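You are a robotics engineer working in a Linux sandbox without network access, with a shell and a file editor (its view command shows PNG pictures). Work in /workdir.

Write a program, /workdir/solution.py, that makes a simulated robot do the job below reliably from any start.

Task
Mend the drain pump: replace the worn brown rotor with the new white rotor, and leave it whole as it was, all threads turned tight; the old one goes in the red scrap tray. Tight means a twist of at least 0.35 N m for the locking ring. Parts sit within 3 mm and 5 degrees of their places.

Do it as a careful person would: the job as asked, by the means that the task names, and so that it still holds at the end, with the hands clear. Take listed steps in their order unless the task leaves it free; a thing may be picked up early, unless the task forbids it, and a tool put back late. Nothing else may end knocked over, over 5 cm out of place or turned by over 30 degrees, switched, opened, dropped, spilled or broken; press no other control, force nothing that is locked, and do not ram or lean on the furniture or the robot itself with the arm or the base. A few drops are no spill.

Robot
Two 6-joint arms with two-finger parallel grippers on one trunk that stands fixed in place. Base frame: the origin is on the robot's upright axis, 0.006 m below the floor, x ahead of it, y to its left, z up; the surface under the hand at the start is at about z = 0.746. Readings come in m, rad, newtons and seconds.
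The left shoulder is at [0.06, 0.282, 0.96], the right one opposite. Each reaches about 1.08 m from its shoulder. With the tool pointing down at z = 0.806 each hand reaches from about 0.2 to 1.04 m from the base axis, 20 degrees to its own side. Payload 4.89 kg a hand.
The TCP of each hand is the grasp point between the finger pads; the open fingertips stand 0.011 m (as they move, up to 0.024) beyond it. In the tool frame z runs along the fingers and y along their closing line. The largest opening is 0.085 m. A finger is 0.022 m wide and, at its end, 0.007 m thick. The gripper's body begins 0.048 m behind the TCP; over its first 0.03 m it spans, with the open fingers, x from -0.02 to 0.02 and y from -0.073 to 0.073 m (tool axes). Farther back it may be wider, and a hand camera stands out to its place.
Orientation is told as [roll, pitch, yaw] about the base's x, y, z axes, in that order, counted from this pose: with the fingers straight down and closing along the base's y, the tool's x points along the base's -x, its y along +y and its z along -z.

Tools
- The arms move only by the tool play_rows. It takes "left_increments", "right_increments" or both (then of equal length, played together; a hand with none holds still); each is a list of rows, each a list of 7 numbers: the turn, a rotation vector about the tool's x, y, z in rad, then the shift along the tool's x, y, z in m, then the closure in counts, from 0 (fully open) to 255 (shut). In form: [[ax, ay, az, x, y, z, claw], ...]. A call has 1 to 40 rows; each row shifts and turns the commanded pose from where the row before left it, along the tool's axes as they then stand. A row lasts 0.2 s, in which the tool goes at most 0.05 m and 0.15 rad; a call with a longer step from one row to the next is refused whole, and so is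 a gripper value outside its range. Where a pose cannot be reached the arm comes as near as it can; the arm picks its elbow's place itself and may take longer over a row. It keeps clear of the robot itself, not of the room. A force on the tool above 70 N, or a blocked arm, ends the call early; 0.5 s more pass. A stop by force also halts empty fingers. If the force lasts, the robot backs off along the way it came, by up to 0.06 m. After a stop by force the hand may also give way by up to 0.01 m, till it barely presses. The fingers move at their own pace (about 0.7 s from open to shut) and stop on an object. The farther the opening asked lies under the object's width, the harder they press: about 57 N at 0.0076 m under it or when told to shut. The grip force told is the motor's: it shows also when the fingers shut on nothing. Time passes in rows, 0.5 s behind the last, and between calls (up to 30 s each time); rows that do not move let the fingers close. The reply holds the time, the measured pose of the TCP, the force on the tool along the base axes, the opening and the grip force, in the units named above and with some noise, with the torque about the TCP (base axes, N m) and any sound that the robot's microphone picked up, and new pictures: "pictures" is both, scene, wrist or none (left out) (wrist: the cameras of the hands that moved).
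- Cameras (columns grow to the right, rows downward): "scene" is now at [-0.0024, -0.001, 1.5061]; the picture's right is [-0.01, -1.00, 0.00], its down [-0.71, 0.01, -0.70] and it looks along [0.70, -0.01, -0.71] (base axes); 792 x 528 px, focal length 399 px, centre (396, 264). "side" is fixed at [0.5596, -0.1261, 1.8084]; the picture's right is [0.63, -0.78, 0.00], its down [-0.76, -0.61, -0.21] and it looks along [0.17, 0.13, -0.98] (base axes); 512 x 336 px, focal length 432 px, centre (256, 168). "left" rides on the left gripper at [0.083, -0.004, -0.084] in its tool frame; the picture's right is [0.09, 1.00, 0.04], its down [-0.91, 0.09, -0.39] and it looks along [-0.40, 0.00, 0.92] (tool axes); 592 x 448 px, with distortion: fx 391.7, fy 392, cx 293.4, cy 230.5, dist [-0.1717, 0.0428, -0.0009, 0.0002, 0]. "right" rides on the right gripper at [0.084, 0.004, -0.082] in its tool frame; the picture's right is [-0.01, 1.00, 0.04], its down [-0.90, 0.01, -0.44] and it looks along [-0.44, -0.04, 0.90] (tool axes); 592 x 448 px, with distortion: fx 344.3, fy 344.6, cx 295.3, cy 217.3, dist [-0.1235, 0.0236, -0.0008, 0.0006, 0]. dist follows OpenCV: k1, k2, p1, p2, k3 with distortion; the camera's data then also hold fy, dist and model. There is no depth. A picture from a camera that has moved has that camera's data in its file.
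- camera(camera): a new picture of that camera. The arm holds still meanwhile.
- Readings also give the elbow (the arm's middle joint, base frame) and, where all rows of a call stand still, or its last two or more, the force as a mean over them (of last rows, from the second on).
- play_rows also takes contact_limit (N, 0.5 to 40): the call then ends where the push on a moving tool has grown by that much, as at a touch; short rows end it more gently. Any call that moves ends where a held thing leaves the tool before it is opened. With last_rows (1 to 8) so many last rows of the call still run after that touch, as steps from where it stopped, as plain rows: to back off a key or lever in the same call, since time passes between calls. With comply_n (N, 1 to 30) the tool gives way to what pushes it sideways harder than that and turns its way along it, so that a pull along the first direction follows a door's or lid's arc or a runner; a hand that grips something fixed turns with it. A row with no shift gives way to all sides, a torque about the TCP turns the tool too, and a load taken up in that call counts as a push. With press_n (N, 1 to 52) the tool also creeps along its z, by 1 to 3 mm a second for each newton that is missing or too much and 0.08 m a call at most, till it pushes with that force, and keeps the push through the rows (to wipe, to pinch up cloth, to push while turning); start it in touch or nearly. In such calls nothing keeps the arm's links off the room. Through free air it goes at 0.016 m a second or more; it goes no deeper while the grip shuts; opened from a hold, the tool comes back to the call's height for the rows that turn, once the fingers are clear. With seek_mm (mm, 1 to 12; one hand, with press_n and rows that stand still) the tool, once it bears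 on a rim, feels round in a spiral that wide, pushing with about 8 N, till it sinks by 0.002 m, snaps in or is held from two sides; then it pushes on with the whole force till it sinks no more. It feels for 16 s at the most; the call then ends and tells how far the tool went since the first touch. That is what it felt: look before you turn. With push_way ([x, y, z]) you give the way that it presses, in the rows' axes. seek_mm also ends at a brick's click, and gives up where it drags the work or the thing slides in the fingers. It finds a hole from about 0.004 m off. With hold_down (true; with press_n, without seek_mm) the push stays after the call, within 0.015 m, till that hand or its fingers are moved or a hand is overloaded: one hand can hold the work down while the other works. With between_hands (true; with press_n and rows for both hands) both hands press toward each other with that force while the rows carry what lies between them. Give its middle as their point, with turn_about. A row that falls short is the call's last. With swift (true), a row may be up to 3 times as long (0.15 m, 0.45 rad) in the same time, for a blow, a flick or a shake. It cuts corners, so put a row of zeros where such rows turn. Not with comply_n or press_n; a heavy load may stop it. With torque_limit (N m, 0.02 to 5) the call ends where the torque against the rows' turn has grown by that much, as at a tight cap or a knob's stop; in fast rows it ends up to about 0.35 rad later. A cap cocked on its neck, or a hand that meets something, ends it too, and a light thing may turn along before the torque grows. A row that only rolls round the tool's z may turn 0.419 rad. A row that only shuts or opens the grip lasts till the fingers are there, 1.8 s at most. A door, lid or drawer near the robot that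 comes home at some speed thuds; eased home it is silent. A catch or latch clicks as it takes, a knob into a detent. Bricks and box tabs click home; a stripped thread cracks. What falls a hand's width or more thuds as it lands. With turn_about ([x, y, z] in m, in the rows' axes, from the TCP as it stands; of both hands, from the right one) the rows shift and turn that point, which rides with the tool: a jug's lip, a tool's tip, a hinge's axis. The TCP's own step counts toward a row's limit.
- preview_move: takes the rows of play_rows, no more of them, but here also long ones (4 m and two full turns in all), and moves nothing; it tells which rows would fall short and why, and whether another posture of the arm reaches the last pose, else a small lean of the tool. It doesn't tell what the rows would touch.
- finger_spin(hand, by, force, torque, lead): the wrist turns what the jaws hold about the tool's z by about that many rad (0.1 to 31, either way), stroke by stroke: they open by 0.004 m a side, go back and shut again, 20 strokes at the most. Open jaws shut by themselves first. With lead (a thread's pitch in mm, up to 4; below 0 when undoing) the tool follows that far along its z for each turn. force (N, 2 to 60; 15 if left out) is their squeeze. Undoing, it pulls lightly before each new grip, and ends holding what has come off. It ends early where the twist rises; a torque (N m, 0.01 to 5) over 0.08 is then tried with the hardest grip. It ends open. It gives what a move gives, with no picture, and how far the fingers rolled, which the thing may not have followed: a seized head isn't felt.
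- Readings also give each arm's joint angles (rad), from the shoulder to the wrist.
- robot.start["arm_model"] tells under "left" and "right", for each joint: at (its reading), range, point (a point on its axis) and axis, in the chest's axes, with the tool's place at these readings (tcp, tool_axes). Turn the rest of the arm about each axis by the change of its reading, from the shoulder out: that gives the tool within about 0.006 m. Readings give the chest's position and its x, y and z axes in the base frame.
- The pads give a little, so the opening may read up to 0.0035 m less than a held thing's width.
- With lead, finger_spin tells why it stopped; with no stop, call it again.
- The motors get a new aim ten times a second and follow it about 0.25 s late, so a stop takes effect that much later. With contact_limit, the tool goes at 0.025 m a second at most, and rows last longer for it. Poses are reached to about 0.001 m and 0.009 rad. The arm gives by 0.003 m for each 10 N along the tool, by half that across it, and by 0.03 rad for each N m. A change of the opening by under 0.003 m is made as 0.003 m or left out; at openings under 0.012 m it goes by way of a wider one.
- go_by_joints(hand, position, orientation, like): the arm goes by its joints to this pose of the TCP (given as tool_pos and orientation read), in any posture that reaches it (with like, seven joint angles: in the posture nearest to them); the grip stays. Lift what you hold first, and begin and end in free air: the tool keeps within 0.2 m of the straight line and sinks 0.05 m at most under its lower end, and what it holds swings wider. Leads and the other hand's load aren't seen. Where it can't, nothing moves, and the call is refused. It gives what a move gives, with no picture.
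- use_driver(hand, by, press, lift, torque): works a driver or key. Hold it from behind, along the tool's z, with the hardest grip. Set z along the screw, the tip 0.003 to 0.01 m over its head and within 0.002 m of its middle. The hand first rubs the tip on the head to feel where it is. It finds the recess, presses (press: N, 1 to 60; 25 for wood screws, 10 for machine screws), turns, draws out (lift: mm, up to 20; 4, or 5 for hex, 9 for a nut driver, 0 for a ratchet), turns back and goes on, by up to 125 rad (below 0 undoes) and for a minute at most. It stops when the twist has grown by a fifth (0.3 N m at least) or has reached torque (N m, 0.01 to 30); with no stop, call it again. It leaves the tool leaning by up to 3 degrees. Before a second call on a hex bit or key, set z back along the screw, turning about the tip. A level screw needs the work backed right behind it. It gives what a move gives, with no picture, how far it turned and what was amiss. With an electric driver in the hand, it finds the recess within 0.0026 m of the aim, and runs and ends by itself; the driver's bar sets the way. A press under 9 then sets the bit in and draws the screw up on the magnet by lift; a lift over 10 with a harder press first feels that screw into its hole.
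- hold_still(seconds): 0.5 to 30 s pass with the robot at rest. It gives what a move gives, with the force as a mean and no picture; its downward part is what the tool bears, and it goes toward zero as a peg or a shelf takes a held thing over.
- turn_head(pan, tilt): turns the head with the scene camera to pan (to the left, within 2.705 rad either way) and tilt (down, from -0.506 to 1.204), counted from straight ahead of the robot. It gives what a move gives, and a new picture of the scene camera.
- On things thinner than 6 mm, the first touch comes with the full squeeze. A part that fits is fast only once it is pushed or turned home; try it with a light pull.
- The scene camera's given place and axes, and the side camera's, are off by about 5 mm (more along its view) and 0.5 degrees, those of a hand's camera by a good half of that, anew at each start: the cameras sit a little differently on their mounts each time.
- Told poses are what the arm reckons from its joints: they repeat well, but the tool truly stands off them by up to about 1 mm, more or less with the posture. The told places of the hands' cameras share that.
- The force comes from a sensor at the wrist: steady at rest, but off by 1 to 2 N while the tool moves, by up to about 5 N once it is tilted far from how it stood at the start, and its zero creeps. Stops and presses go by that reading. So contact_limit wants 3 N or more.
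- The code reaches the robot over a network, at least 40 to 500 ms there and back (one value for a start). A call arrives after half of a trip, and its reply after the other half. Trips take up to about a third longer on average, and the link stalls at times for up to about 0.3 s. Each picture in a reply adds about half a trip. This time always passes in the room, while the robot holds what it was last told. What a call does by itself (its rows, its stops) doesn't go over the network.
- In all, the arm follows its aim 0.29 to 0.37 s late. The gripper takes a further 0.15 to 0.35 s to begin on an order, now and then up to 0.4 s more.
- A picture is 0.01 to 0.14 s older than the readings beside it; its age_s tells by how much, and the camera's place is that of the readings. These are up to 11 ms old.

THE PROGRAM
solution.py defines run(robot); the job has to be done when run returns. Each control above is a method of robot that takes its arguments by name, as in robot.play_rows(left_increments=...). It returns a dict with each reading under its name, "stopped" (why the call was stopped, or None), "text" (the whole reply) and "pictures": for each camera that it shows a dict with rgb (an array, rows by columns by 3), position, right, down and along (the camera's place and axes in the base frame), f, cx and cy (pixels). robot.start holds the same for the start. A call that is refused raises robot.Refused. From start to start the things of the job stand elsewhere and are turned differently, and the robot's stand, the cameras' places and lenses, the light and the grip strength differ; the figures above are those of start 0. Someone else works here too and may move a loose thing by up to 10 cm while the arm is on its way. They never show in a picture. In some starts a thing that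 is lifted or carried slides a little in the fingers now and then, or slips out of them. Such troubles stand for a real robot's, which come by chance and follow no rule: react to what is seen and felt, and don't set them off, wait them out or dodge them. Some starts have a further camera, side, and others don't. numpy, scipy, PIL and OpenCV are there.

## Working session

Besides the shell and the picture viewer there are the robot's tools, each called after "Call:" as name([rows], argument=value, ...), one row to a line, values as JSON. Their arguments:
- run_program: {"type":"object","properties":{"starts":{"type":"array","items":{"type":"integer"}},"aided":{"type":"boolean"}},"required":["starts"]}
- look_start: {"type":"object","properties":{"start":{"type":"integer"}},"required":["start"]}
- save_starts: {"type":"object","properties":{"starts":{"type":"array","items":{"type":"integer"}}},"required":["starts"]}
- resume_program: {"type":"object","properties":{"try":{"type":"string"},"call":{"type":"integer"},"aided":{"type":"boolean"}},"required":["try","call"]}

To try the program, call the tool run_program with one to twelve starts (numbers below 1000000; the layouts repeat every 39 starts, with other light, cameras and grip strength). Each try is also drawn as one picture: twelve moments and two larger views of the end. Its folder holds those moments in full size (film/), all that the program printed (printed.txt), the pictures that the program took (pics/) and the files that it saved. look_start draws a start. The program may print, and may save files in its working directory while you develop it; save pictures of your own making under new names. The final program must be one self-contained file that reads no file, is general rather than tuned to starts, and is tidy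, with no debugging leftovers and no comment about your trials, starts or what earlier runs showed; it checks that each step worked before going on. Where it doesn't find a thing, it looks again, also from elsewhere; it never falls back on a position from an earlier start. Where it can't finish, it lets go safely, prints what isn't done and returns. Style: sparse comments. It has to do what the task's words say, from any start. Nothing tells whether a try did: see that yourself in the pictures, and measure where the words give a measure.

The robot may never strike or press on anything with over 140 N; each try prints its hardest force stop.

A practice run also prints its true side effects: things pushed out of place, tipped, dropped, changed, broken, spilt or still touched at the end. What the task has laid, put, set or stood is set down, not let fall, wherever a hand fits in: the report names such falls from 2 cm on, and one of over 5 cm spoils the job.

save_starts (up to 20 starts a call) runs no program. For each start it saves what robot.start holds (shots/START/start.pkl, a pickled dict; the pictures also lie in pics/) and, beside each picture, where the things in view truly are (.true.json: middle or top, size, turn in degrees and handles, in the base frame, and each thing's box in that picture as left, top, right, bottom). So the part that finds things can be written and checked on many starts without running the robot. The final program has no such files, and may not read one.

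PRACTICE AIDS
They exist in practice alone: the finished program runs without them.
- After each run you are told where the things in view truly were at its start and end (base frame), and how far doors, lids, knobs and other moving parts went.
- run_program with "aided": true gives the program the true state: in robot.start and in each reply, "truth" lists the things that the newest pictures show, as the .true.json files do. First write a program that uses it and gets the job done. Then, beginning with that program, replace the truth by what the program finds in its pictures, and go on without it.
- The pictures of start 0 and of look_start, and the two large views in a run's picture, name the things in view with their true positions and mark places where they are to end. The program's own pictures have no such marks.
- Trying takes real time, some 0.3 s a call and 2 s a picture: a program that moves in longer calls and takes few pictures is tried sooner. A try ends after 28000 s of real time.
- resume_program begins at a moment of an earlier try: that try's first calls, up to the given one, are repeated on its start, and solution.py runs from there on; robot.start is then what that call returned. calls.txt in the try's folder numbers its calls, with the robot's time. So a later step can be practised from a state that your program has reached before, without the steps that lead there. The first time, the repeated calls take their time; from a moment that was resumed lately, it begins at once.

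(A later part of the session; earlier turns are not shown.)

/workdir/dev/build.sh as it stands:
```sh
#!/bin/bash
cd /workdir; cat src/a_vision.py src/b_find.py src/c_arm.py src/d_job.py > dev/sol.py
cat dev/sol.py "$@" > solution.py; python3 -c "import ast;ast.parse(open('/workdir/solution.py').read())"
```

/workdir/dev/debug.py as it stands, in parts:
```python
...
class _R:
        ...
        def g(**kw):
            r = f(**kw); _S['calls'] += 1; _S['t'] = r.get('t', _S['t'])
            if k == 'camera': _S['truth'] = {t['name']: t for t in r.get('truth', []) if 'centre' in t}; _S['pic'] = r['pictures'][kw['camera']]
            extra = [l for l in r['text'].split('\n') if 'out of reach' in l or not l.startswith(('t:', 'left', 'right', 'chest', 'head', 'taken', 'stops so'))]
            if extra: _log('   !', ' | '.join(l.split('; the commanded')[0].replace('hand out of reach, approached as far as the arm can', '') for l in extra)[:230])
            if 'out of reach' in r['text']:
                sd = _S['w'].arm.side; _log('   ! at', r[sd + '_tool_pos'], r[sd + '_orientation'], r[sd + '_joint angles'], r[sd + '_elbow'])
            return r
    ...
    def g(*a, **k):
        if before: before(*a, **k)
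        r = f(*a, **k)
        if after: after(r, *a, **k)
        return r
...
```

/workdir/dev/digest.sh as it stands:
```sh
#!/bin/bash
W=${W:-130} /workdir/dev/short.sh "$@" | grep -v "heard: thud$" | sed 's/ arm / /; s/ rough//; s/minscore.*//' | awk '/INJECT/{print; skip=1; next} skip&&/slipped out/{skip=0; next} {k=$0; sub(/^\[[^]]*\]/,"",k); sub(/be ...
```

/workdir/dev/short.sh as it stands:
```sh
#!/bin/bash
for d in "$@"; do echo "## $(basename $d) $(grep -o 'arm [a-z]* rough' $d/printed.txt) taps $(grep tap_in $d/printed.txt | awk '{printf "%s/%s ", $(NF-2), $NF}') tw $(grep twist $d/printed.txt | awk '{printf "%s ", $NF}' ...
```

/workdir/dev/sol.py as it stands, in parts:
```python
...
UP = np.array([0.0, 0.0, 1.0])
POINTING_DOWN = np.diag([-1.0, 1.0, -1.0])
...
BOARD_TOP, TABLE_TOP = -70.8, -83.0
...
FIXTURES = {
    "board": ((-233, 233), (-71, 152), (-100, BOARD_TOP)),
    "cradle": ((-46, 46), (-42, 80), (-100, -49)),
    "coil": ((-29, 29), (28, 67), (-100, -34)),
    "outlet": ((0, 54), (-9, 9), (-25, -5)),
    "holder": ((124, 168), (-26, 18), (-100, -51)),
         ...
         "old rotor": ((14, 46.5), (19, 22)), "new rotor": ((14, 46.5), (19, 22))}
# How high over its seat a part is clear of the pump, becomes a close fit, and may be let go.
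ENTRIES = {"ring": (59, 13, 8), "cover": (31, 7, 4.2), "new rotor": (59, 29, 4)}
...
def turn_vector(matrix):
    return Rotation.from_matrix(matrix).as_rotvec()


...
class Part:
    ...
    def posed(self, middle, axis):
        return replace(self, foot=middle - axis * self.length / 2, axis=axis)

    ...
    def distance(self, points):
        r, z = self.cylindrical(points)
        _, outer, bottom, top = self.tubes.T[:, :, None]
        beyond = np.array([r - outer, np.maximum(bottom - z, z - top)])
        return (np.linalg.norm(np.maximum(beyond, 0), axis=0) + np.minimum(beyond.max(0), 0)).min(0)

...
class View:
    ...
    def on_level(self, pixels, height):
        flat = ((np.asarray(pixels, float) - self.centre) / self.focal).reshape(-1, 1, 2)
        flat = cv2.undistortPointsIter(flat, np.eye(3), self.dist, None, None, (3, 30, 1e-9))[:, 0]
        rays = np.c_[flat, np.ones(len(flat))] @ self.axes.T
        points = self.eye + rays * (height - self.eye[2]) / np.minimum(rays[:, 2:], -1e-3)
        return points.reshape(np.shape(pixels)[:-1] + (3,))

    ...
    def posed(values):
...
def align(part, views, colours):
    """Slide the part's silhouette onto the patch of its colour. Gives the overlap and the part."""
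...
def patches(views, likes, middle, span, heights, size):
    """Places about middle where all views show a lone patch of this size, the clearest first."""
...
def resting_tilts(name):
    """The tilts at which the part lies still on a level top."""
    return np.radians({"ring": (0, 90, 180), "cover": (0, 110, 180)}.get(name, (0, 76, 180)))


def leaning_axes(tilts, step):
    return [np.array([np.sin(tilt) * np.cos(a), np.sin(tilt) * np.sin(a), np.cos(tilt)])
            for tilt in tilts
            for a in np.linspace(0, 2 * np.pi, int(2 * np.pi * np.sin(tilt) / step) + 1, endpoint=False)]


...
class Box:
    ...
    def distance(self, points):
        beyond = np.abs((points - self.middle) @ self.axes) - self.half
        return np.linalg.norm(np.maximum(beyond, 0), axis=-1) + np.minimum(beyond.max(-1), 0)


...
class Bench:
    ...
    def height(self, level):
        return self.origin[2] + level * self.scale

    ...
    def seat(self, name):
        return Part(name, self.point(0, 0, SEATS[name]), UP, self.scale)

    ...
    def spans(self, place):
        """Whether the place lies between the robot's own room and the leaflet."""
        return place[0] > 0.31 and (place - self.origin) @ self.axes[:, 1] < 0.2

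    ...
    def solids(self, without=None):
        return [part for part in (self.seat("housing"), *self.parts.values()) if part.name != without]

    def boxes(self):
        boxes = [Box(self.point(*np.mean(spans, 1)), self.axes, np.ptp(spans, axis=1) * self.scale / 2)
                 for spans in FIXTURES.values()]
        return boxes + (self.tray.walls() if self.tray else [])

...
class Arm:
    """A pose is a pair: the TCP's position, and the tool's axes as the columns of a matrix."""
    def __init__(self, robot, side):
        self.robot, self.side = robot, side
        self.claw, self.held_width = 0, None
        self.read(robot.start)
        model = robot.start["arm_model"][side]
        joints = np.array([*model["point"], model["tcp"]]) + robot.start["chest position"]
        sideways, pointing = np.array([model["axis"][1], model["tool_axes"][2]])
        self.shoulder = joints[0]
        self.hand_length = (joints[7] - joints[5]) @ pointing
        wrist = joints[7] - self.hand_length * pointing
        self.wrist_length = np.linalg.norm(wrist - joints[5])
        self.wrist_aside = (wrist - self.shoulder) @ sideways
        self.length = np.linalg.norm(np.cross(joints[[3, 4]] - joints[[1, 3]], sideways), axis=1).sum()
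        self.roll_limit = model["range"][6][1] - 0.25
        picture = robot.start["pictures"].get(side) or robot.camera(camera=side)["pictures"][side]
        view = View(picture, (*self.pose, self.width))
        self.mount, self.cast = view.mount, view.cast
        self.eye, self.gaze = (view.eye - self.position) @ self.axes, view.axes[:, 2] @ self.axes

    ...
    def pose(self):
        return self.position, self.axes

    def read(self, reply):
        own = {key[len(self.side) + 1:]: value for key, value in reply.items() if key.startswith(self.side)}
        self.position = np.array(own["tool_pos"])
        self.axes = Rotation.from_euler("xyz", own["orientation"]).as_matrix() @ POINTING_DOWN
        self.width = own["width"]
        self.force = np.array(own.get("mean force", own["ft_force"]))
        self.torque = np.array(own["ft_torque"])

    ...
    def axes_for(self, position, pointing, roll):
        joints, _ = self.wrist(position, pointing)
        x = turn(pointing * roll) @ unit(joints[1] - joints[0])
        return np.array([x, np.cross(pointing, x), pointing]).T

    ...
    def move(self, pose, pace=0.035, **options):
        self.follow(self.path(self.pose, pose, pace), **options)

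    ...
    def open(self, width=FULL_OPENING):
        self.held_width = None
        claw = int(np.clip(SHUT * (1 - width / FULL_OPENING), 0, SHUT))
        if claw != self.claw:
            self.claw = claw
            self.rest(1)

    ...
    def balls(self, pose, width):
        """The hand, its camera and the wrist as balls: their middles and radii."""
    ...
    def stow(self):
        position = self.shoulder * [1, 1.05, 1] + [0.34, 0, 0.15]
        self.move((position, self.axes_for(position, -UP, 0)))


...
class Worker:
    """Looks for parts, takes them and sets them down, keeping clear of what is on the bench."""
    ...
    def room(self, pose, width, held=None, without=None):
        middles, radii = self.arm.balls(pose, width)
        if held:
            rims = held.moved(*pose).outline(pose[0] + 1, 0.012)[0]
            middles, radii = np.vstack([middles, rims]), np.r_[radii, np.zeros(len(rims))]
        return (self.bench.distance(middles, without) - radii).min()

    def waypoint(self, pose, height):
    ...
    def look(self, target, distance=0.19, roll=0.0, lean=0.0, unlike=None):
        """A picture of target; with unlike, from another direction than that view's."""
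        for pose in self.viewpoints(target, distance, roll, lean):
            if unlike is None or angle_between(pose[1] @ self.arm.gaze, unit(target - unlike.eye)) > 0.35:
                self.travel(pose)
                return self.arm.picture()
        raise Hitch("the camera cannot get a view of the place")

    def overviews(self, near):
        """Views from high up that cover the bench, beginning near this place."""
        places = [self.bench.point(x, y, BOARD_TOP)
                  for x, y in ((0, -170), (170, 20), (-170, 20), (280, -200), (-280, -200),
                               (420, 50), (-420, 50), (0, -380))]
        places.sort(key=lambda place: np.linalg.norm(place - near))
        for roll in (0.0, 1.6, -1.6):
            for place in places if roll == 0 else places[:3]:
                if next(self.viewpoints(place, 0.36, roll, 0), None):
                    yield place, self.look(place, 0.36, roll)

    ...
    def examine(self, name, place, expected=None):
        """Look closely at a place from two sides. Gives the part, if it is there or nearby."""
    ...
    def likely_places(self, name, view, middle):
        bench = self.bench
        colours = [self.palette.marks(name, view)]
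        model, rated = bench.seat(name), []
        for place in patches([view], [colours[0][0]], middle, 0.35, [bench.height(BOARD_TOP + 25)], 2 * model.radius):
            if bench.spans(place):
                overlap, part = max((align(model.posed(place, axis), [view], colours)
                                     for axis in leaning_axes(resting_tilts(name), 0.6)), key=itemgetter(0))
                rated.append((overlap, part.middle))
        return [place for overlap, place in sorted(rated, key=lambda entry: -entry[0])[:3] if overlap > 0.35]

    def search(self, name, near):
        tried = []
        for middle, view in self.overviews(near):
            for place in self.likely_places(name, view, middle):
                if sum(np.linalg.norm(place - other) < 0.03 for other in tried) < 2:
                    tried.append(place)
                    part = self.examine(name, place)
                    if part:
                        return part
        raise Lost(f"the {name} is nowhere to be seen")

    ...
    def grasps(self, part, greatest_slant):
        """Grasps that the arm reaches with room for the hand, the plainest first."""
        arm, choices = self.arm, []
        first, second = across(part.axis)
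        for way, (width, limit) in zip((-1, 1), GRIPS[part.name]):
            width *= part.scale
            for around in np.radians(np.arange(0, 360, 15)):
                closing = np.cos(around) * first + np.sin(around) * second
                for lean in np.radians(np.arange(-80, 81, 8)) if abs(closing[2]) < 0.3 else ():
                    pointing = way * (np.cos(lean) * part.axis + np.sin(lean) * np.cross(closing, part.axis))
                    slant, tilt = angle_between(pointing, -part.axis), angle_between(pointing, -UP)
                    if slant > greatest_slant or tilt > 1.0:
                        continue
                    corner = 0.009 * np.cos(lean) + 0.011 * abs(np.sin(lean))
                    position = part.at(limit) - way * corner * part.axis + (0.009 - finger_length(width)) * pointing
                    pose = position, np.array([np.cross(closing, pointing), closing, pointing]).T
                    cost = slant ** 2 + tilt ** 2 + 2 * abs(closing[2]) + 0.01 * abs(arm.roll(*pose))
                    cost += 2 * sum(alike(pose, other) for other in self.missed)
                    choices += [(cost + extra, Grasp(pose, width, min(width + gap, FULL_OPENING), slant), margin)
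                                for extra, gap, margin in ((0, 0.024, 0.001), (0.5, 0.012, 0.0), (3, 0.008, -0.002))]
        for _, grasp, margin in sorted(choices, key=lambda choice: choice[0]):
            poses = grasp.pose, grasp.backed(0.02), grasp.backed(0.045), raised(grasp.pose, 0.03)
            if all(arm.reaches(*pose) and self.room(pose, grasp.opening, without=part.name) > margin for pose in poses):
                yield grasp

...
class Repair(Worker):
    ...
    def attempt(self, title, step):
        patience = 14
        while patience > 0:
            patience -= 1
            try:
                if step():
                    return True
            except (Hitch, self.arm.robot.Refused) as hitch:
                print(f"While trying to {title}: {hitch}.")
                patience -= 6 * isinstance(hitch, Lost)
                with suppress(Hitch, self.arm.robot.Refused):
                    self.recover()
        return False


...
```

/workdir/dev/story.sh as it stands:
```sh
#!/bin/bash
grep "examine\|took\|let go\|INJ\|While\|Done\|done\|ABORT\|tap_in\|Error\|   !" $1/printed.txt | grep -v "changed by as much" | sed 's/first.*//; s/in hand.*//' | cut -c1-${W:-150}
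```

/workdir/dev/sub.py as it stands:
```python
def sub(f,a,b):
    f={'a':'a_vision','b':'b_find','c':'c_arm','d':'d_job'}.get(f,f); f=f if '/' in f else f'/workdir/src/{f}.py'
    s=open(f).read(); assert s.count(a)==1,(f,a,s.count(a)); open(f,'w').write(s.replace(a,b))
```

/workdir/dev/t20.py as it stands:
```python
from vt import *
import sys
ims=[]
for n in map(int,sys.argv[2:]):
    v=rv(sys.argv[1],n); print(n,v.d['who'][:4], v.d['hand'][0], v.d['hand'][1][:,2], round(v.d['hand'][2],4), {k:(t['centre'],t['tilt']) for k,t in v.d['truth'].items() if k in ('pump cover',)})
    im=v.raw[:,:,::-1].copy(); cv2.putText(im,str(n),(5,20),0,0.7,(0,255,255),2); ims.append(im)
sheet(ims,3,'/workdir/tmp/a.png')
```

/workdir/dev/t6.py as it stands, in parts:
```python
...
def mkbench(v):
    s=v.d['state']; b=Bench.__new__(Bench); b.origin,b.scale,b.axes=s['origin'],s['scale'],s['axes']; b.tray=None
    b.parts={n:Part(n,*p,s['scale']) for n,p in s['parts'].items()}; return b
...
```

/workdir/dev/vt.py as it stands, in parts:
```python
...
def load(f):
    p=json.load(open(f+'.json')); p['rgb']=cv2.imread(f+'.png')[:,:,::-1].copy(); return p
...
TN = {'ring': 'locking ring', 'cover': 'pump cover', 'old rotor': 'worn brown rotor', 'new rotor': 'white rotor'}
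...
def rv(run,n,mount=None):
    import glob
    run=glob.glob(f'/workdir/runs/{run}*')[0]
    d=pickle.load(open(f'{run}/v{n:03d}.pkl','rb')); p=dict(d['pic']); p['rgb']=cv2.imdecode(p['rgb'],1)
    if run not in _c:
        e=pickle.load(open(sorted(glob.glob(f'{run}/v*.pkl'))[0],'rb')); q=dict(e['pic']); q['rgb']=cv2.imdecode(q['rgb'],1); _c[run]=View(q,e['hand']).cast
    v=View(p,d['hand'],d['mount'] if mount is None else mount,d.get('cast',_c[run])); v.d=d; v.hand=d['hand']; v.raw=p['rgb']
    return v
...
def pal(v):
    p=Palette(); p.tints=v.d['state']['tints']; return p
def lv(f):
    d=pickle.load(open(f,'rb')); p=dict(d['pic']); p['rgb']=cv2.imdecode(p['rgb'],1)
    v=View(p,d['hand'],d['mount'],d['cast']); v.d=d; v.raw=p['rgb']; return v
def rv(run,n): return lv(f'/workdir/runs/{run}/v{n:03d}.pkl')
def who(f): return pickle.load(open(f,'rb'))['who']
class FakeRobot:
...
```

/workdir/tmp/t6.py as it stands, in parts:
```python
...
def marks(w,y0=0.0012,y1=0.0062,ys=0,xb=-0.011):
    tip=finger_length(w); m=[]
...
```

```bash
cd /workdir && dev/digest.sh runs/039_* | cut -c1-140 | sed 's/While trying to //' | head -110
```

```text
## 039_start1 right taps -4.1/2 -4.3/2 -2.6/2  tw -0.02 0.31 0.44 0.6 0.6 0.57 0.75  
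[ 184.5 c89 v25] INJECT drop ('cover', False) [ 0.7098 -0.0192  0.9072]
## 039_start12 right taps -5.4/2 -4.1/6 -3.0/2  tw -0.0 0.27 0.33 0.54 0.74  
[ 182.9 c85 v25] INJECT drop ('cover', False) [ 0.8228 -0.0058  0.9057]
[ 196.4 c93 v27] examine cover NONE best 0.23 of 55 first [0.14, 0.12]
[ 361.1 c178 v58] INJECT drop ('cover', True) [ 0.6368 -0.0332  0.901 ]
## 039_start14 right taps -4.8/2 -1.2/2 -3.6/2  tw -0.04 0.36 0.36 0.53 0.61 0.71  
[ 130.7 c58 v16] INJECT drop ('ring', False) [ 0.651  -0.2749  0.8331]
[ 180.8 c84 v24] INJECT drop ('cover', False) [ 0.7622 -0.1758  0.9023]
[ 194.8 c92 v26] examine cover NONE best 0.22 of 54 first [0.1, 0.09]
[ 650.8 c234 v86] INJECT drop ('cover', True) [ 0.5335 -0.1324  0.7903]
   (+12 alike)
## 039_start20 right taps -4.4/2 -4.1/14 -0.0/2  tw 0.01 0.47 0.51 0.66 0.94  
[ 187.3 c85 v25] INJECT drop ('cover', False) [ 0.5869 -0.0719  0.9072]
[ 287.9 c143 v47] INJECT drop ('new rotor', True) [ 0.9344 -0.1649  0.8738]
[ 393.3 c193 v62] INJECT drop ('cover', True) [ 0.6734 -0.0643  0.9092]
put back the cover: the cover cannot be put in place as it is held.
## 039_start22 right taps  tw -0.05  
[ 186.4 c84 v25] INJECT drop ('cover', False) [ 0.8327 -0.1583  0.9059]
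[ 238.3 c111 v35] INJECT drop ('old rotor', False) [ 0.8212 -0.1228  0.8688]
put the worn rotor in the scrap tray: the hand cannot get at the old rotor.
   (+10 alike)
ABORT
## 039_start27 right taps -4.0/2  tw 0.04  
[ 347.0 c177 v56] INJECT drop ('cover', True) [ 0.8018 -0.0612  0.9074]
[ 350.9 c179 v56]    ! heard: thud, thud
[ 361.4 c185 v58] examine cover NONE best 0.32 of 45 first [0.32, 0.31]
   (+17 alike)
[ 751.0 c272 v101]    ! right : row 9 (row 9: the would meet the other arm; short by 0.006 m and 0.017 rad)
[ 751.0 c272 v101]    ! at [0.391, 0.3647, 0.9088] [0.051, -0.045, 0.323] [1.011, 0.925, 0.0, 0.833, 1.824, 1.56, 0.688] [0.2339, 
put back the cover: the fell short of its aim.
[ 752.0 c273 v101]    ! right : row 1 (row 1: the would meet the other arm; short by 0.003 m and 0.0 rad)
[ 752.0 c273 v101]    ! at [0.3915, 0.3646, 0.9086] [0.052, -0.045, 0.323] [1.011, 0.923, 0.0, 0.834, 1.827, 1.559, 0.686] [0.235,
put back the cover: the fell short of its aim.
[ 753.1 c274 v101]    ! right : row 1 (row 1: the would meet the other arm; short by 0.004 m and 0.0 rad)
[ 753.1 c274 v101]    ! at [0.3915, 0.3646, 0.9086] [0.052, -0.045, 0.323] [1.011, 0.923, 0.0, 0.834, 1.827, 1.559, 0.686] [0.235,
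put back the cover: the fell short of its aim.
[ 754.1 c275 v101]    ! right : row 1 (row 1: the would meet the other arm; short by 0.004 m and 0.0 rad)
[ 754.1 c275 v101]    ! at [0.3915, 0.3646, 0.9086] [0.052, -0.045, 0.323] [1.011, 0.923, 0.0, 0.834, 1.827, 1.559, 0.686] [0.234,
put back the cover: the fell short of its aim.
[ 755.1 c276 v101]    ! right : row 1 (row 1: the would meet the other arm; short by 0.004 m and 0.0 rad)
[ 755.1 c276 v101]    ! at [0.3915, 0.3646, 0.9086] [0.052, -0.045, 0.323] [1.011, 0.923, 0.0, 0.834, 1.827, 1.559, 0.686] [0.234,
put back the cover: the fell short of its aim.
[ 756.1 c277 v101]    ! right : row 1 (row 1: the would meet the other arm; short by 0.004 m and 0.0 rad)
[ 756.1 c277 v101]    ! at [0.3915, 0.3646, 0.9086] [0.052, -0.045, 0.323] [1.011, 0.923, 0.0, 0.834, 1.827, 1.559, 0.686] [0.234,
put back the cover: the fell short of its aim.
[ 757.1 c278 v101]    ! right : row 1 (row 1: the would meet the other arm; short by 0.004 m and 0.0 rad)
[ 757.1 c278 v101]    ! at [0.3915, 0.3645, 0.9086] [0.052, -0.045, 0.323] [1.011, 0.923, 0.0, 0.834, 1.827, 1.559, 0.686] [0.2349
put back the cover: the fell short of its aim.
[ 758.2 c279 v101]    ! right : row 1 (row 1: the would meet the other arm; short by 0.004 m and 0.0 rad)
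[ 758.2 c279 v101]    ! at [0.3915, 0.3645, 0.9086] [0.052, -0.045, 0.323] [1.011, 0.923, 0.0, 0.834, 1.827, 1.559, 0.686] [0.2349
put back the cover: the fell short of its aim.
[ 759.2 c280 v101]    ! right : row 1 (row 1: the would meet the other arm; short by 0.004 m and 0.0 rad)
[ 759.2 c280 v101]    ! at [0.3915, 0.3646, 0.9086] [0.052, -0.045, 0.323] [1.011, 0.923, 0.0, 0.834, 1.827, 1.559, 0.686] [0.2349
put back the cover: the fell short of its aim.
[ 760.2 c281 v101]    ! right : row 1 (row 1: the would meet the other arm; short by 0.004 m and 0.0 rad)
[ 760.2 c281 v101]    ! at [0.3915, 0.3646, 0.9086] [0.052, -0.045, 0.323] [1.011, 0.923, 0.0, 0.834, 1.827, 1.559, 0.686] [0.234,
put back the cover: the fell short of its aim.
[ 761.2 c282 v101]    ! right : row 1 (row 1: the would meet the other arm; short by 0.004 m and 0.0 rad)
[ 761.2 c282 v101]    ! at [0.3915, 0.3646, 0.9086] [0.052, -0.045, 0.323] [1.011, 0.923, 0.0, 0.834, 1.827, 1.559, 0.686] [0.234,
put back the cover: the fell short of its aim.
[ 762.2 c283 v101]    ! right : row 1 (row 1: the would meet the other arm; short by 0.004 m and 0.0 rad)
[ 762.2 c283 v101]    ! at [0.3915, 0.3645, 0.9086] [0.052, -0.045, 0.323] [1.011, 0.923, 0.0, 0.834, 1.827, 1.559, 0.686] [0.2349
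put back the cover: the fell short of its aim.
ABORT
## 039_start29 right taps -4.3/2 -1.8/50 -0.0/2  tw -0.03 0.4 0.55 0.64 0.73  
[ 180.8 c84 v25] INJECT drop ('cover', False) [0.5328 0.0761 0.8969]
[ 236.8 c111 v35] INJECT drop ('old rotor', False) [0.6092 0.1603 0.8605]
put back the cover: the fingers met something on the way to the cover.
   (+1 alike)
## 039_start3 right taps -5.0/2 -2.0/2 -2.3/2  tw 0.03 0.38 0.39 0.54 0.63 0.67 0.74  
[ 185.9 c82 v25] INJECT drop ('cover', False) [ 0.5733 -0.0418  0.7845]
[ 229.7 c107 v33] INJECT drop ('old rotor', False) [0.6788 0.0804 0.8519]
[ 340.5 c160 v51] INJECT drop ('cover', True) [ 0.7086 -0.03    0.9007]
## 039_start6 left taps -2.2/26 -4.2/2 -0.8/2  tw -0.04 0.3 0.38 0.44 0.49 0.55 0.5 0.45 0.51 0.56 0.8  
[ 225.4 c92 v27] INJECT drop ('cover', False) [0.641  0.0369 0.9051]
[ 270.5 c115 v35] INJECT drop ('old rotor', False) [0.813  0.0458 0.8675]
[ 554.0 c255 v73] INJECT drop ('cover', True) [0.7159 0.0394 0.9073]
## 039_start9 right taps -3.4/2 -1.4/2 -1.7/2  tw -0.01 0.3 0.5 0.54 0.64 0.67 0.71  
[ 183.6 c89 v25] INJECT drop ('cover', False) [ 0.7313 -0.0146  0.8988]
[ 237.3 c116 v35] INJECT drop ('old rotor', False) [0.7434 0.0361 0.8609]
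[ 389.5 c208 v66] INJECT drop ('cover', True) [ 0.6391 -0.0524  0.7772]
```

```bash
cd /workdir && dev/story.sh runs/039_start14 | sed -n '8,28p' | cut -c1-140; echo; grep -B9 "tap_in True -1.8" runs/039_start29/printed.txt | cut -c1-200; grep -A3 "tap_in True -1.8" runs/039_start29/printed.txt | tail -3| cut -c1-160; echo; grep -B7 -A3 "tap_in True -2.2" runs/039_start6/printed.txt | cut -c1-200; echo; dev/story.sh runs/039_start22 | sed -n '12,20p' | cut -c1-140
```

```text
[ 176.2 c81 v23] took cover slant 0 tilt 0 roll -0.11 w 0.0253 0.0258 
[ 180.8 c84 v24] INJECT drop ('cover', False) [ 0.7622 -0.1758  0.9023]
While trying to take off the cover: the part slipped out of the fingers.
[ 194.8 c92 v26] examine cover NONE best 0.22 of 54 
[ 220.5 c98 v29] examine cover NONE best 0.19 of 39 
[ 243.1 c102 v31] examine cover NONE best 0.23 of 44 
[ 265.3 c106 v33] examine cover NONE best 0.31 of 49 
[ 294.7 c112 v36] examine cover NONE best 0.15 of 35 
[ 312.1 c116 v38] examine cover NONE best 0.21 of 48 
[ 334.5 c120 v40] examine cover NONE best 0.19 of 48 
[ 365.5 c126 v43] examine cover NONE best 0.24 of 35 
[ 382.7 c130 v45] examine cover NONE best 0.24 of 34 
[ 399.4 c134 v47] examine cover NONE best 0.08 of 18 
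[ 416.7 c140 v50] examine cover NONE best 0.3 of 50 
[ 443.9 c144 v52] examine cover NONE best 0.29 of 51 
[ 468.7 c148 v54] examine cover NONE best 0.24 of 49 
[ 501.8 c154 v57] examine cover mid [0.453  0.0097 0.759 ] tilt 108.5  ERR [-1.   0.7  1. ] truetilt 108 yaw -84.0 best 0.73 of 8 
[ 514.1 c160 v60] examine old rotor mid [ 0.7761 -0.1765  0.8101] tilt 0.0  ERR [0.1 0.5 0.1] truetilt 0 yaw -50.0 best 0.63 of 2 
[ 523.2 c166 v62] took old rotor slant 0 tilt 0 roll -0.11 w 0.0136 0.0139 
[ 542.1 c178 v67] let go old rotor [ 0.6894 -0.0352  0.7553] F [-0.2  0.3  1.6]
[ 556.8 c187 v70] examine old rotor mid [ 0.6889 -0.0357  0.7838] tilt 0.0  ERR [-0.1  0.3 -0.2] truetilt 0 yaw -50.0 best 0.61 of 2 

[ 409.0 c202 v63] feel True -26.0 [ 0.5384 -0.1432  0.7863] F [ 1.  -1.4  1.4]
[ 409.0 c202 v63] let go cover [ 0.5483 -0.1471  0.7508] F [ 1.  -1.4  1.4]
[ 424.3 c209 v65] examine cover mid [ 0.5484 -0.1464  0.7623] tilt 0.0  ERR [ 0.4 -0.4 -0.7] truetilt 0 yaw -44.0 best 0.86 of 12 first [0.37, 0.39]
[ 435.2 c215 v67] took cover slant 0 tilt 0 roll 0.01 w 0.0228 0.0241 in hand [ 0.4 -0.4 43.4] F [0.16 0.56 1.03]
[ 437.4 c217 v68] hold cover mid [ 0.5476 -0.1466  0.7923] tilt 0.1  ERR [ 0.6  0.4 -0.7] truetilt 0 yaw -44.0 in hand [ 0.4 -0.2 43.4] [0.1 0.3] best 0.82 of 11 first [0.22, 0.41]
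[ 443.8 c219 v69] hold cover mid [0.6273 0.0461 0.8678] tilt 0.3  ERR [ 0.3  0.1 -0.2] truetilt 0 yaw -44.0 in hand [ 0.2 -0.4 43.3] [0.  0.3] best 0.77 of 11 first [0.19, 0.45]
[ 447.7 c221 v69] feel False -18.2 [0.6276 0.0459 0.8721] F [ 0.1 -0.1  1.1]
[ 449.7 c222 v69]    ! stopped in row 7 (right hand): the force on the tool changed by as much as was asked
[ 449.7 c222 v69] feel True -10.1 [0.6275 0.0461 0.8674] F [ 0.2 -0.1  1.8]
[ 521.5 c272 v69] tap_in True -1.8 calls 50
[ 521.5 c272 v69] let go cover [0.6292 0.0456 0.8208] F [0.35 0.48 2.96]
[ 533.8 c279 v71] examine cover mid [0.6292 0.0451 0.8391] tilt 0.0  ERR [0.2 0.1 0.1] truetilt 0 yaw -44.0 best 0.81 of 2 first [0.81, 0.81]
[ 533.8 c279 v71] centre cover [ 1.8 -0.7 -0.2]

[ 440.2 c195 v62] examine new rotor mid [ 0.8438 -0.0397  0.7776] tilt 0.7  ERR [-0.2  0.3  0.6] truetilt 0 yaw 81.0 best 0.81 of 2 first [0.81, 0.78]
[ 451.6 c201 v64] took new rotor slant 8 tilt 9 roll -0.94 w 0.0147 0.0149 in hand [ 8.   0.4 74.7] F [-0.12 -0.36  1.4 ]
[ 454.0 c203 v65] hold new rotor mid [ 0.8439 -0.0398  0.8073] tilt 0.7  ERR [-0.1  0.2  0.3] truetilt 1 yaw 81.0 in hand [ 8.   0.6 75.4] [-8.  -0.5] best 0.81 of 11 first [0.38, 0.69]
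[ 458.4 c205 v66] hold new rotor mid [0.8138 0.0433 0.874 ] tilt 2.8  ERR [-0.2  0.3  1. ] truetilt 1 yaw 81.0 in hand [10.3  0.6 73.9] [-10.7  -0.5] best 0.58 of 11 first [0.36, 0.54]
[ 463.4 c207 v66] feel False -27.9 [0.8116 0.0414 0.8892] F [ 0.9 -0.5  0.7]
[ 465.7 c208 v66]    ! stopped in row 7 (left hand): the force on the tool changed by as much as was asked
[ 465.7 c208 v66] feel True -35.1 [0.811  0.0405 0.8828] F [-0.5 -0.6  1.4]
[ 509.7 c234 v66] tap_in True -2.2 calls 26
[ 509.7 c234 v66] let go new rotor [0.8142 0.0435 0.7816] F [-0.24 -0.45  1.01]
[ 525.4 c241 v68] examine new rotor mid [0.8145 0.0434 0.8096] tilt 0.0  ERR [0.5 0.4 0.6] truetilt 0 yaw 81.0 best 0.77 of 2 first [0.77, 0.75]
[ 525.4 c241 v68] centre housing [-0.1  0.   0. ]

[ 232.5 c108 v34] took old rotor slant 0 tilt 0 roll -0.1 w 0.0132 0.0133 
[ 238.3 c111 v35] INJECT drop ('old rotor', False) [ 0.8212 -0.1228  0.8688]
While trying to put the worn rotor in the scrap tray: the part slipped out of the fingers.
[ 269.3 c125 v40] examine old rotor mid [ 0.8401 -0.0728  0.774 ] tilt 75.8  ERR [ 0.1  0.2 -0. ] truetilt 76 yaw -40.0 best 0.51 of 46 
While trying to put the worn rotor in the scrap tray: the hand cannot get at the old rotor.
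[ 284.8 c133 v44] examine old rotor mid [ 0.8398 -0.0726  0.7741] tilt 75.7  ERR [-0.2  0.4  0.1] truetilt 76 yaw -40.0 best 0.5 of 1 
While trying to put the worn rotor in the scrap tray: the hand cannot get at the old rotor.
[ 300.2 c141 v48] examine old rotor mid [ 0.84   -0.0726  0.774 ] tilt 75.7  ERR [ 0.   0.4 -0. ] truetilt 76 yaw -40.0 best 0.5 of 1 
While trying to put the worn rotor in the scrap tray: the hand cannot get at the old rotor.
```

```bash
cd /workdir/dev && ./py t20.py 039_start22 42 43 44 >/dev/null; cat > t25.py <<'E'
from t6 import *
v=rv('039_start22',45); b=mkbench(v); b.tray=Box(*v.d['state']['tray'])
arm=Arm(FakeRobot(22),'right'); w=Worker(arm,b); p=b.parts['old rotor']
print('local',(p.middle-b.origin)@b.axes/b.scale,'axis',p.axis,p.axis@b.axes)
gs=list(islice(w.grasps(p,np.pi),40)); print(len(gs),[(round(np.degrees(g.slant)),round(g.opening-g.width,3)) for g in gs[:10]])
t=b.tray; b.tray=None
gs=list(islice(w.grasps(p,np.pi),400)); b.tray=t
print(len(gs),sorted([(round(w.room(g.pose,g.opening,without=p.name),4),round(np.degrees(g.slant)),round(g.width,3),round(g.opening-g.width,3)) for g in gs])[-5:])
E
./py t25.py | cut -c1-400
```

```text
local [-80.069   41.6608 -54.2873] axis [0.747  0.617  0.2475] [-0.2435  0.9378  0.2475]
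0 []
30 [(np.float64(-0.0066), 80, np.float64(0.013), np.float64(0.024)), (np.float64(-0.0064), 80, np.float64(0.013), np.float64(0.008)), (np.float64(-0.0064), 80, np.float64(0.013), np.float64(0.008)), (np.float64(-0.005), 80, np.float64(0.013), np.float64(0.024)), (np.float64(-0.005), 80, np.float64(0.013), np.float64(0.024))]
```

View /workdir/tmp/a.png

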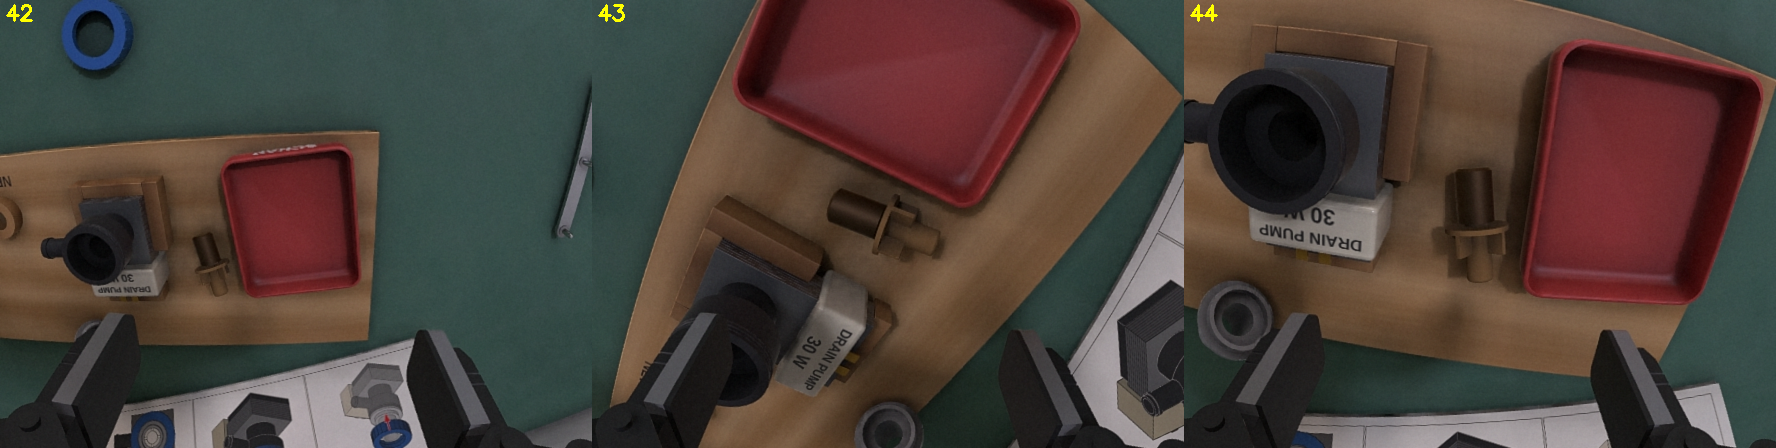

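```bash
cd /workdir/dev && cat >> t25.py <<'E'
print('tray',b.tray.middle,np.degrees(turn_vector(b.tray.axes)[2]),{k:v.d['truth']['red scrap tray'][k] for k in v.d['truth']['red scrap tray'] if k!='box'})
names=['table','leaf']+list(FIXTURES)+['w']*4+[s.name for s in b.solids(p.name)]
w.room=lambda *a,**k:1
from collections import Counter
gs=list(w.grasps(p,np.pi)); print('reachable',len(gs))
res=[]
for g in gs:
    if g.opening-g.width>0.009: continue
    m,r=arm.balls(g.pose,g.opening)
    over=m[:,2]-b.height(TABLE_TOP); behind=(m-b.origin)@b.axes[:,1]-0.175
    D=np.array([over,0.9*(0.35*np.minimum(over,0.35)-behind)]+[t.distance(m) for t in b.boxes()+b.solids(p.name)])-r
    i,j=np.unravel_index(D.argmin(),D.shape)
    res.append((round(float(D.min()),4),names[i],int(j),round(np.degrees(g.slant)),round(float(g.width),3),round(float(g.pose[1][2,1]),2)))
res.sort(reverse=True); print(*res[:14],sep='\n')
E
./py t25.py | cut -c1-300 | tail -16
```

```text
tray [ 0.7765 -0.0203  0.7725] 117.0 {'name': 'red scrap tray', 'centre': [0.777, -0.021, 0.77], 'size': [0.103, 0.125, 0.024], 'yaw': -59.0, 'tilt': 0, 'foot_top_z': [0.758, 0.782]}
reachable 108
(-0.0064, 'w', 8, 80, 0.013, -0.25)
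(-0.0064, 'w', 1, 80, 0.013, 0.25)
(-0.0074, 'w', 18, 72, 0.013, 0.0)
(-0.0074, 'w', 13, 72, 0.013, 0.0)
(-0.0077, 'w', 19, 80, 0.013, 0.0)
(-0.0077, 'w', 12, 80, 0.013, 0.0)
(-0.0079, 'w', 20, 108, 0.018, 0.25)
(-0.0079, 'w', 15, 108, 0.018, -0.25)
(-0.0085, 'w', 20, 100, 0.018, 0.25)
(-0.0085, 'w', 15, 100, 0.018, -0.25)
(-0.0086, 'w', 18, 80, 0.013, 0.25)
(-0.0086, 'w', 13, 80, 0.013, -0.25)
(-0.0102, 'w', 18, 72, 0.013, 0.25)
(-0.0102, 'w', 13, 72, 0.013, -0.25)
```

```bash
cd /workdir/dev && cat > t26.py <<'E'
from t6 import *
rows=[]
for run in sorted(glob.glob('/workdir/runs/02[45]_*')+glob.glob('/workdir/runs/03[69]_*')):
    for f in sorted(glob.glob(run+'/v*.pkl'))[10:]:
        d=pickle.load(open(f,'rb'))
        if 'red scrap tray' in d['truth']:
            t=d['truth']['red scrap tray']; s=d['state']
            rows.append((round(s['scale']*1000,3),*t['size'],round((t['foot_top_z'][1]-s['origin'][2]-BOARD_TOP*s['scale']),4))); break
r=np.array(sorted(rows)); print(r[::3]); print((r[:,1:]/r[:,:1]).mean(0),(r[:,1:]/r[:,:1]).std(0),r[:,1:].std(0))
E
./py t26.py
```

```text
[[0.915  0.109  0.127  0.024  0.023 ]
 [0.927  0.113  0.126  0.027  0.0281]
 [0.945  0.119  0.14   0.024  0.0236]
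 [0.957  0.112  0.14   0.027  0.0267]
 [0.96   0.104  0.134  0.025  0.0242]
 [0.981  0.113  0.141  0.025  0.0248]
 [0.988  0.105  0.138  0.024  0.0247]
 [0.993  0.117  0.122  0.025  0.0237]
 [1.005  0.113  0.13   0.028  0.0283]
 [1.015  0.107  0.133  0.026  0.026 ]
 [1.021  0.11   0.123  0.027  0.027 ]
 [1.031  0.112  0.134  0.026  0.0263]
 [1.04   0.118  0.13   0.025  0.0236]
 [1.063  0.116  0.135  0.025  0.0245]]
[0.113  0.1329 0.0262 0.0259] [0.0063 0.0074 0.0016 0.0019] [0.005  0.0059 0.0014 0.0017]
```

```bash
cd /workdir/dev && cat > t27.py <<'E'
from t6 import *
T,F={},{}
t0=time.time()
for run in sorted(glob.glob('/workdir/runs/026_*')+glob.glob('/workdir/runs/03[69]_*')):
    log=open(run+'/printed.txt').read().split('\n'); cnt=0
    for f in sorted(glob.glob(run+'/v*.pkl')):
        if who(f)[1:3]!=['overviews','search']: continue
        n=int(f[-7:-4]); cnt+=1
        if cnt>7: break
        import re
        name=next((m.group(2) for l in log for m in [re.search(r' v(\d+)\] examine (ring|cover|old rotor|new rotor)',l)] if m and int(m.group(1))>n),None)
        if not name: continue
        v=lv(f); b=mkbench(v); p=pal(v); model=b.seat(name); cols=[p.marks(name,v)]
        t=v.d['truth'].get(TN[name]); middle=v.on_level(v.centre,b.height(BOARD_TOP))
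        for place in patches([v],[cols[0][0]],middle,0.35,[b.height(BOARD_TOP+25)],2*model.radius):
            if not b.spans(place): continue
            o,part=max((align(model.posed(place,a),[v],cols) for a in leaning_axes(resting_tilts(name),0.6)),key=itemgetter(0))
            true=t and np.linalg.norm((part.middle-t['centre'])[:2])<0.03
            if true or o>0.35: (T if true else F).setdefault(name,[]).append(round(float(o),2))
for k in T: print(k,'true',sorted(T[k])[:16],len(T[k]),'\n   false',sorted(F.get(k,[]))[::-1][:40:2],len(F.get(k,[])))
E
./py t27.py
```

```text
new rotor true [0.66, 0.7, 0.75, 0.76, 0.77, 0.79, 0.82, 0.84, 0.87, 0.87, 0.87, 0.88, 0.88, 0.88, 0.88, 0.89] 29 
   false [0.71, 0.69, 0.66, 0.65, 0.64, 0.64, 0.64, 0.63, 0.63, 0.63, 0.63, 0.62, 0.62, 0.62, 0.62, 0.62, 0.62, 0.62, 0.61, 0.61] 151
old rotor true [0.53, 0.53, 0.53, 0.58, 0.58, 0.62, 0.64, 0.64, 0.65, 0.65] 10 
   false [0.79, 0.64, 0.63, 0.63, 0.63, 0.62, 0.62, 0.61, 0.61, 0.6, 0.59, 0.59, 0.59, 0.59, 0.58, 0.58, 0.57, 0.57, 0.56, 0.56] 89
ring true [0.54, 0.78] 2 
   false [0.56, 0.55] 3
cover true [0.49, 0.81, 0.81, 0.84] 4 
   false [0.71, 0.7, 0.67, 0.67, 0.66, 0.66, 0.65, 0.63, 0.63, 0.63, 0.63, 0.62, 0.62, 0.62, 0.62, 0.62, 0.62, 0.62, 0.61, 0.61] 113
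```

```bash
cd /workdir/dev && cat > e3.py <<'E'
from sub import sub
sub('d','''        return [place for overlap, place in sorted(rated, key=lambda entry: -entry[0])[:3] if overlap > 0.35]

    def search(self, name, near):
        tried = []
        for middle, view in self.overviews(near):
            for place in self.likely_places(name, view, middle):
                if sum(np.linalg.norm(place - other) < 0.03 for other in tried) < 2:
                    tried.append(place)
                    part = self.examine(name, place)
                    if part:
                        return part
''','''        return sorted(rated, key=itemgetter(0), reverse=True)[:3]

    def candidates(self, name, near):
        """Places worth a close look. Doubtful ones far from near wait till all the bench was seen."""
        doubtful = []
        for middle, view in self.overviews(near):
            for overlap, place in self.likely_places(name, view, middle):
                if overlap > min(0.35 + np.linalg.norm(place - near), 0.72):
                    yield place
                elif overlap > 0.35:
                    doubtful.append(place)
        yield from doubtful

    def search(self, name, near):
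        tried = []
        for place in self.candidates(name, near):
            if sum(np.linalg.norm(place - other) < 0.03 for other in tried) < 2:
                tried.append(place)
                part = self.examine(name, place)
                if part:
                    return part
''')
sub('d','''                                for extra, gap, margin in ((0, 0.024, 0.001), (0.5, 0.012, 0.0), (3, 0.008, -0.002))]
        for _, grasp, margin in sorted(choices, key=lambda choice: choice[0]):''','''                                for extra, gap, margin in LEEWAYS]
        for _, grasp, margin in sorted(choices, key=itemgetter(0)):''')
sub('a','''# How high over its seat''','''# From roomy to cramped grasps: a cost, the fingers' spare opening and the hand's clearance, in metres.
LEEWAYS = (0, 0.024, 0.001), (0.5, 0.012, 0.0), (3, 0.008, -0.002), (7, 0.008, -0.005), (11, 0.008, -0.008)
# How high over its seat''')
sub('d','''                patience -= 6 * isinstance(hitch, Lost)
''','''                patience -= 6 * isinstance(hitch, Lost)
                self.checked = None
''')
sub('d','''        return (self.bench.distance(middles, without) - radii).min()
''','''        gaps = np.minimum(self.bench.distance(middles, without), self.arm.other_arm.distance(middles))
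        return (gaps - radii).min()
''')
sub('c','''        self.roll_limit = model["range"][6][1] - 0.25
''','''        self.roll_limit = model["range"][6][1] - 0.25
        self.stowed = self.shoulder * [1, 1.05, 1] + [0.34, 0, 0.15]
        self.other_arm = Box(self.stowed * [1, -1, 1] + [-0.18, 0, 0.2], np.eye(3), np.array([0.25, 0.08, 0.22]))
''')
sub('c','''        position = self.shoulder * [1, 1.05, 1] + [0.34, 0, 0.15]
        self.move((position, self.axes_for(position, -UP, 0)))''','''        self.move((self.stowed, self.axes_for(self.stowed, -UP, 0)))''')
E
./py e3.py && ./build.sh && cat > t28.py <<'E'
from t6 import *
arms={s:Arm(FakeRobot(22),s) for s in('left','right')}
out=[]
for run in sorted(glob.glob('/workdir/runs/02[45]_*')+glob.glob('/workdir/runs/039_*')):
    arm=arms['left' if 'arm left' in open(run+'/printed.txt').read() else 'right']; best=(9,)
    for f in sorted(glob.glob(run+'/v*.pkl')):
        d=pickle.load(open(f,'rb')); m,r=arm.balls(d['hand'][:2],d['hand'][2])
        best=min(best,(round(float((arm.other_arm.distance(m)-r).min()),3),run[-10:],d['who'][1:3]))
    out.append(best)
print(*sorted(out)[:7],sep='\n')
arm=arms['right']
for pos,o in (([0.391, 0.3647, 0.9088],[0.051, -0.045, 0.323]),([0.2211, 0.1873, 0.8735],[-0.005, 0.002, 0.262]),([0.171, 0.1554, 0.8751],[0.004, 0.003, 0.82])):
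    m,r=arm.balls((np.array(pos),Rotation.from_euler('xyz',o).as_matrix()@POINTING_DOWN),0.085); print((arm.other_arm.distance(m)-r).min())
E
./py t28.py
```

```text
(0.014, '39_start27', ['close_views', 'match'])
(0.044, '024_start7', ['bring', 'set_down'])
(0.047, '024_start9', ['bring', 'set_down'])
(0.06, '25_start26', ['bring', 'set_down'])
(0.063, '25_start17', ['bring', 'set_down'])
(0.102, '024_start5', ['bring', 'set_down'])
(0.113, '24_start10', ['bring', 'set_down'])
-0.058651495788991634
0.10230060832093951
0.13562461444200646
```

```bash
cd /workdir/dev && cat > t29.py <<'E'
from t6 import *
for n in (0,22,27,96):
    arm=Arm(FakeRobot(n),'right'); print(n,arm.shoulder,arm.stowed,arm.other_arm.middle,round(arm.hand_length,3),round(arm.wrist_length,3),round(arm.wrist_aside,3))
    pos,o=[0.2211, 0.1873, 0.8735],[-0.005, 0.002, 0.262]
    m,r=arm.balls((np.array(pos),Rotation.from_euler('xyz',o).as_matrix()@POINTING_DOWN),0.085); print(m[-3:].round(2).tolist(),(arm.other_arm.distance(m)-r)[-3:])
E
./py t29.py; grep -m3 "" /workdir/runs/039_start27/calls.txt | cut -c1-200
```

```text
0 [ 0.0601 -0.4199  0.96  ] [ 0.4001 -0.4409  1.11  ] [0.2201 0.4409 1.31  ] 0.242 0.1 0.134
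[[0.22, 0.19, 1.12], [0.18, 0.1, 1.12], [0.29, 0.04, 1.12]] [0.1023 0.1913 0.2524]
22 [ 0.0601 -0.4199  0.9599] [ 0.4001 -0.4409  1.1099] [0.2201 0.4409 1.3099] 0.242 0.1 0.134
[[0.22, 0.19, 1.12], [0.18, 0.1, 1.12], [0.29, 0.04, 1.12]] [0.1023 0.1913 0.2524]
27 [ 0.0601 -0.4201  0.96  ] [ 0.4001 -0.4411  1.11  ] [0.2201 0.4411 1.31  ] 0.242 0.1 0.134
[[0.22, 0.19, 1.12], [0.18, 0.1, 1.12], [0.29, 0.04, 1.12]] [0.1025 0.1915 0.2526]
96 [ 0.06 -0.42  0.96] [ 0.4   -0.441  1.11 ] [0.22  0.441 1.31 ] 0.242 0.1 0.134
[[0.22, 0.19, 1.12], [0.18, 0.1, 1.12], [0.29, 0.04, 1.12]] [0.1024 0.1914 0.2525]
1 4.6 s play_rows
2 7.8 s play_rows
3 7.9 s camera
```

```bash
cd /workdir/dev && cat > e4.py <<'E'
from sub import sub
sub('d','''        gaps = np.minimum(self.bench.distance(middles, without), self.arm.other_arm.distance(middles))
        return (gaps - radii).min()
''','''        return (self.bench.distance(middles, without) - radii).min()
''')
sub('c','''        self.stowed = self.shoulder * [1, 1.05, 1] + [0.34, 0, 0.15]
        self.other_arm = Box(self.stowed * [1, -1, 1] + [-0.18, 0, 0.2], np.eye(3), np.array([0.25, 0.08, 0.22]))
''','')
sub('c','''        self.move((self.stowed, self.axes_for(self.stowed, -UP, 0)))''','''        position = self.shoulder * [1, 1.05, 1] + [0.34, 0, 0.15]
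        self.move((position, self.axes_for(position, -UP, 0)))''')
E
./py e4.py && ./build.sh && ./py mkresume.py 039_start22 42 4 && ./build.sh dev/debug.py dev/res.py
```

```text
call 129 ['look', 'locate_tray', 'scrap_old_rotor', 'attempt', 'run'] ['new rotor', 'ring', 'cover', 'old rotor']
```

Call:
resume_program(try="039_start22", call=129, aided=true)

```text
start 22: the program ran to its end; ended at 857 s after 284 calls; force stops 0; side effects: none; picture: runs/040_start22/film.png
truly, at the start (base frame, m): white rotor middle [0.87, -0.359, 0.786], turned -168.0 degrees; pump cover middle [0.837, -0.159, 0.847], turned -65.0 degrees; locking ring middle [0.837, -0.159, 0.833], turned -132.0 degrees; red scrap tray top [0.777, -0.022, 0.762], turned -59.0 degrees; long silver link middle [0.62, 0.206, 0.758], turned -160.0 degrees; red scrap tray middle [0.777, -0.022, 0.77], turned -59.0 degrees
truly, at the end (base frame, m): white rotor middle [0.837, -0.158, 0.815], turned -170.0 degrees; pump cover middle [0.837, -0.158, 0.847], turned 155.0 degrees; locking ring middle [0.837, -0.158, 0.832], turned -87.0 degrees; worn brown rotor middle [0.784, -0.023, 0.79], turned 87.0 degrees; red scrap tray top [0.777, -0.021, 0.762], turned -59.0 degrees; pump motor middle [0.858, -0.16, 0.795], turned -66.0 degrees; pump work board middle [0.872, -0.142, 0.762], turned -65.0 degrees; red scrap tray middle [0.777, -0.021, 0.77], turned -59.0 degrees
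```

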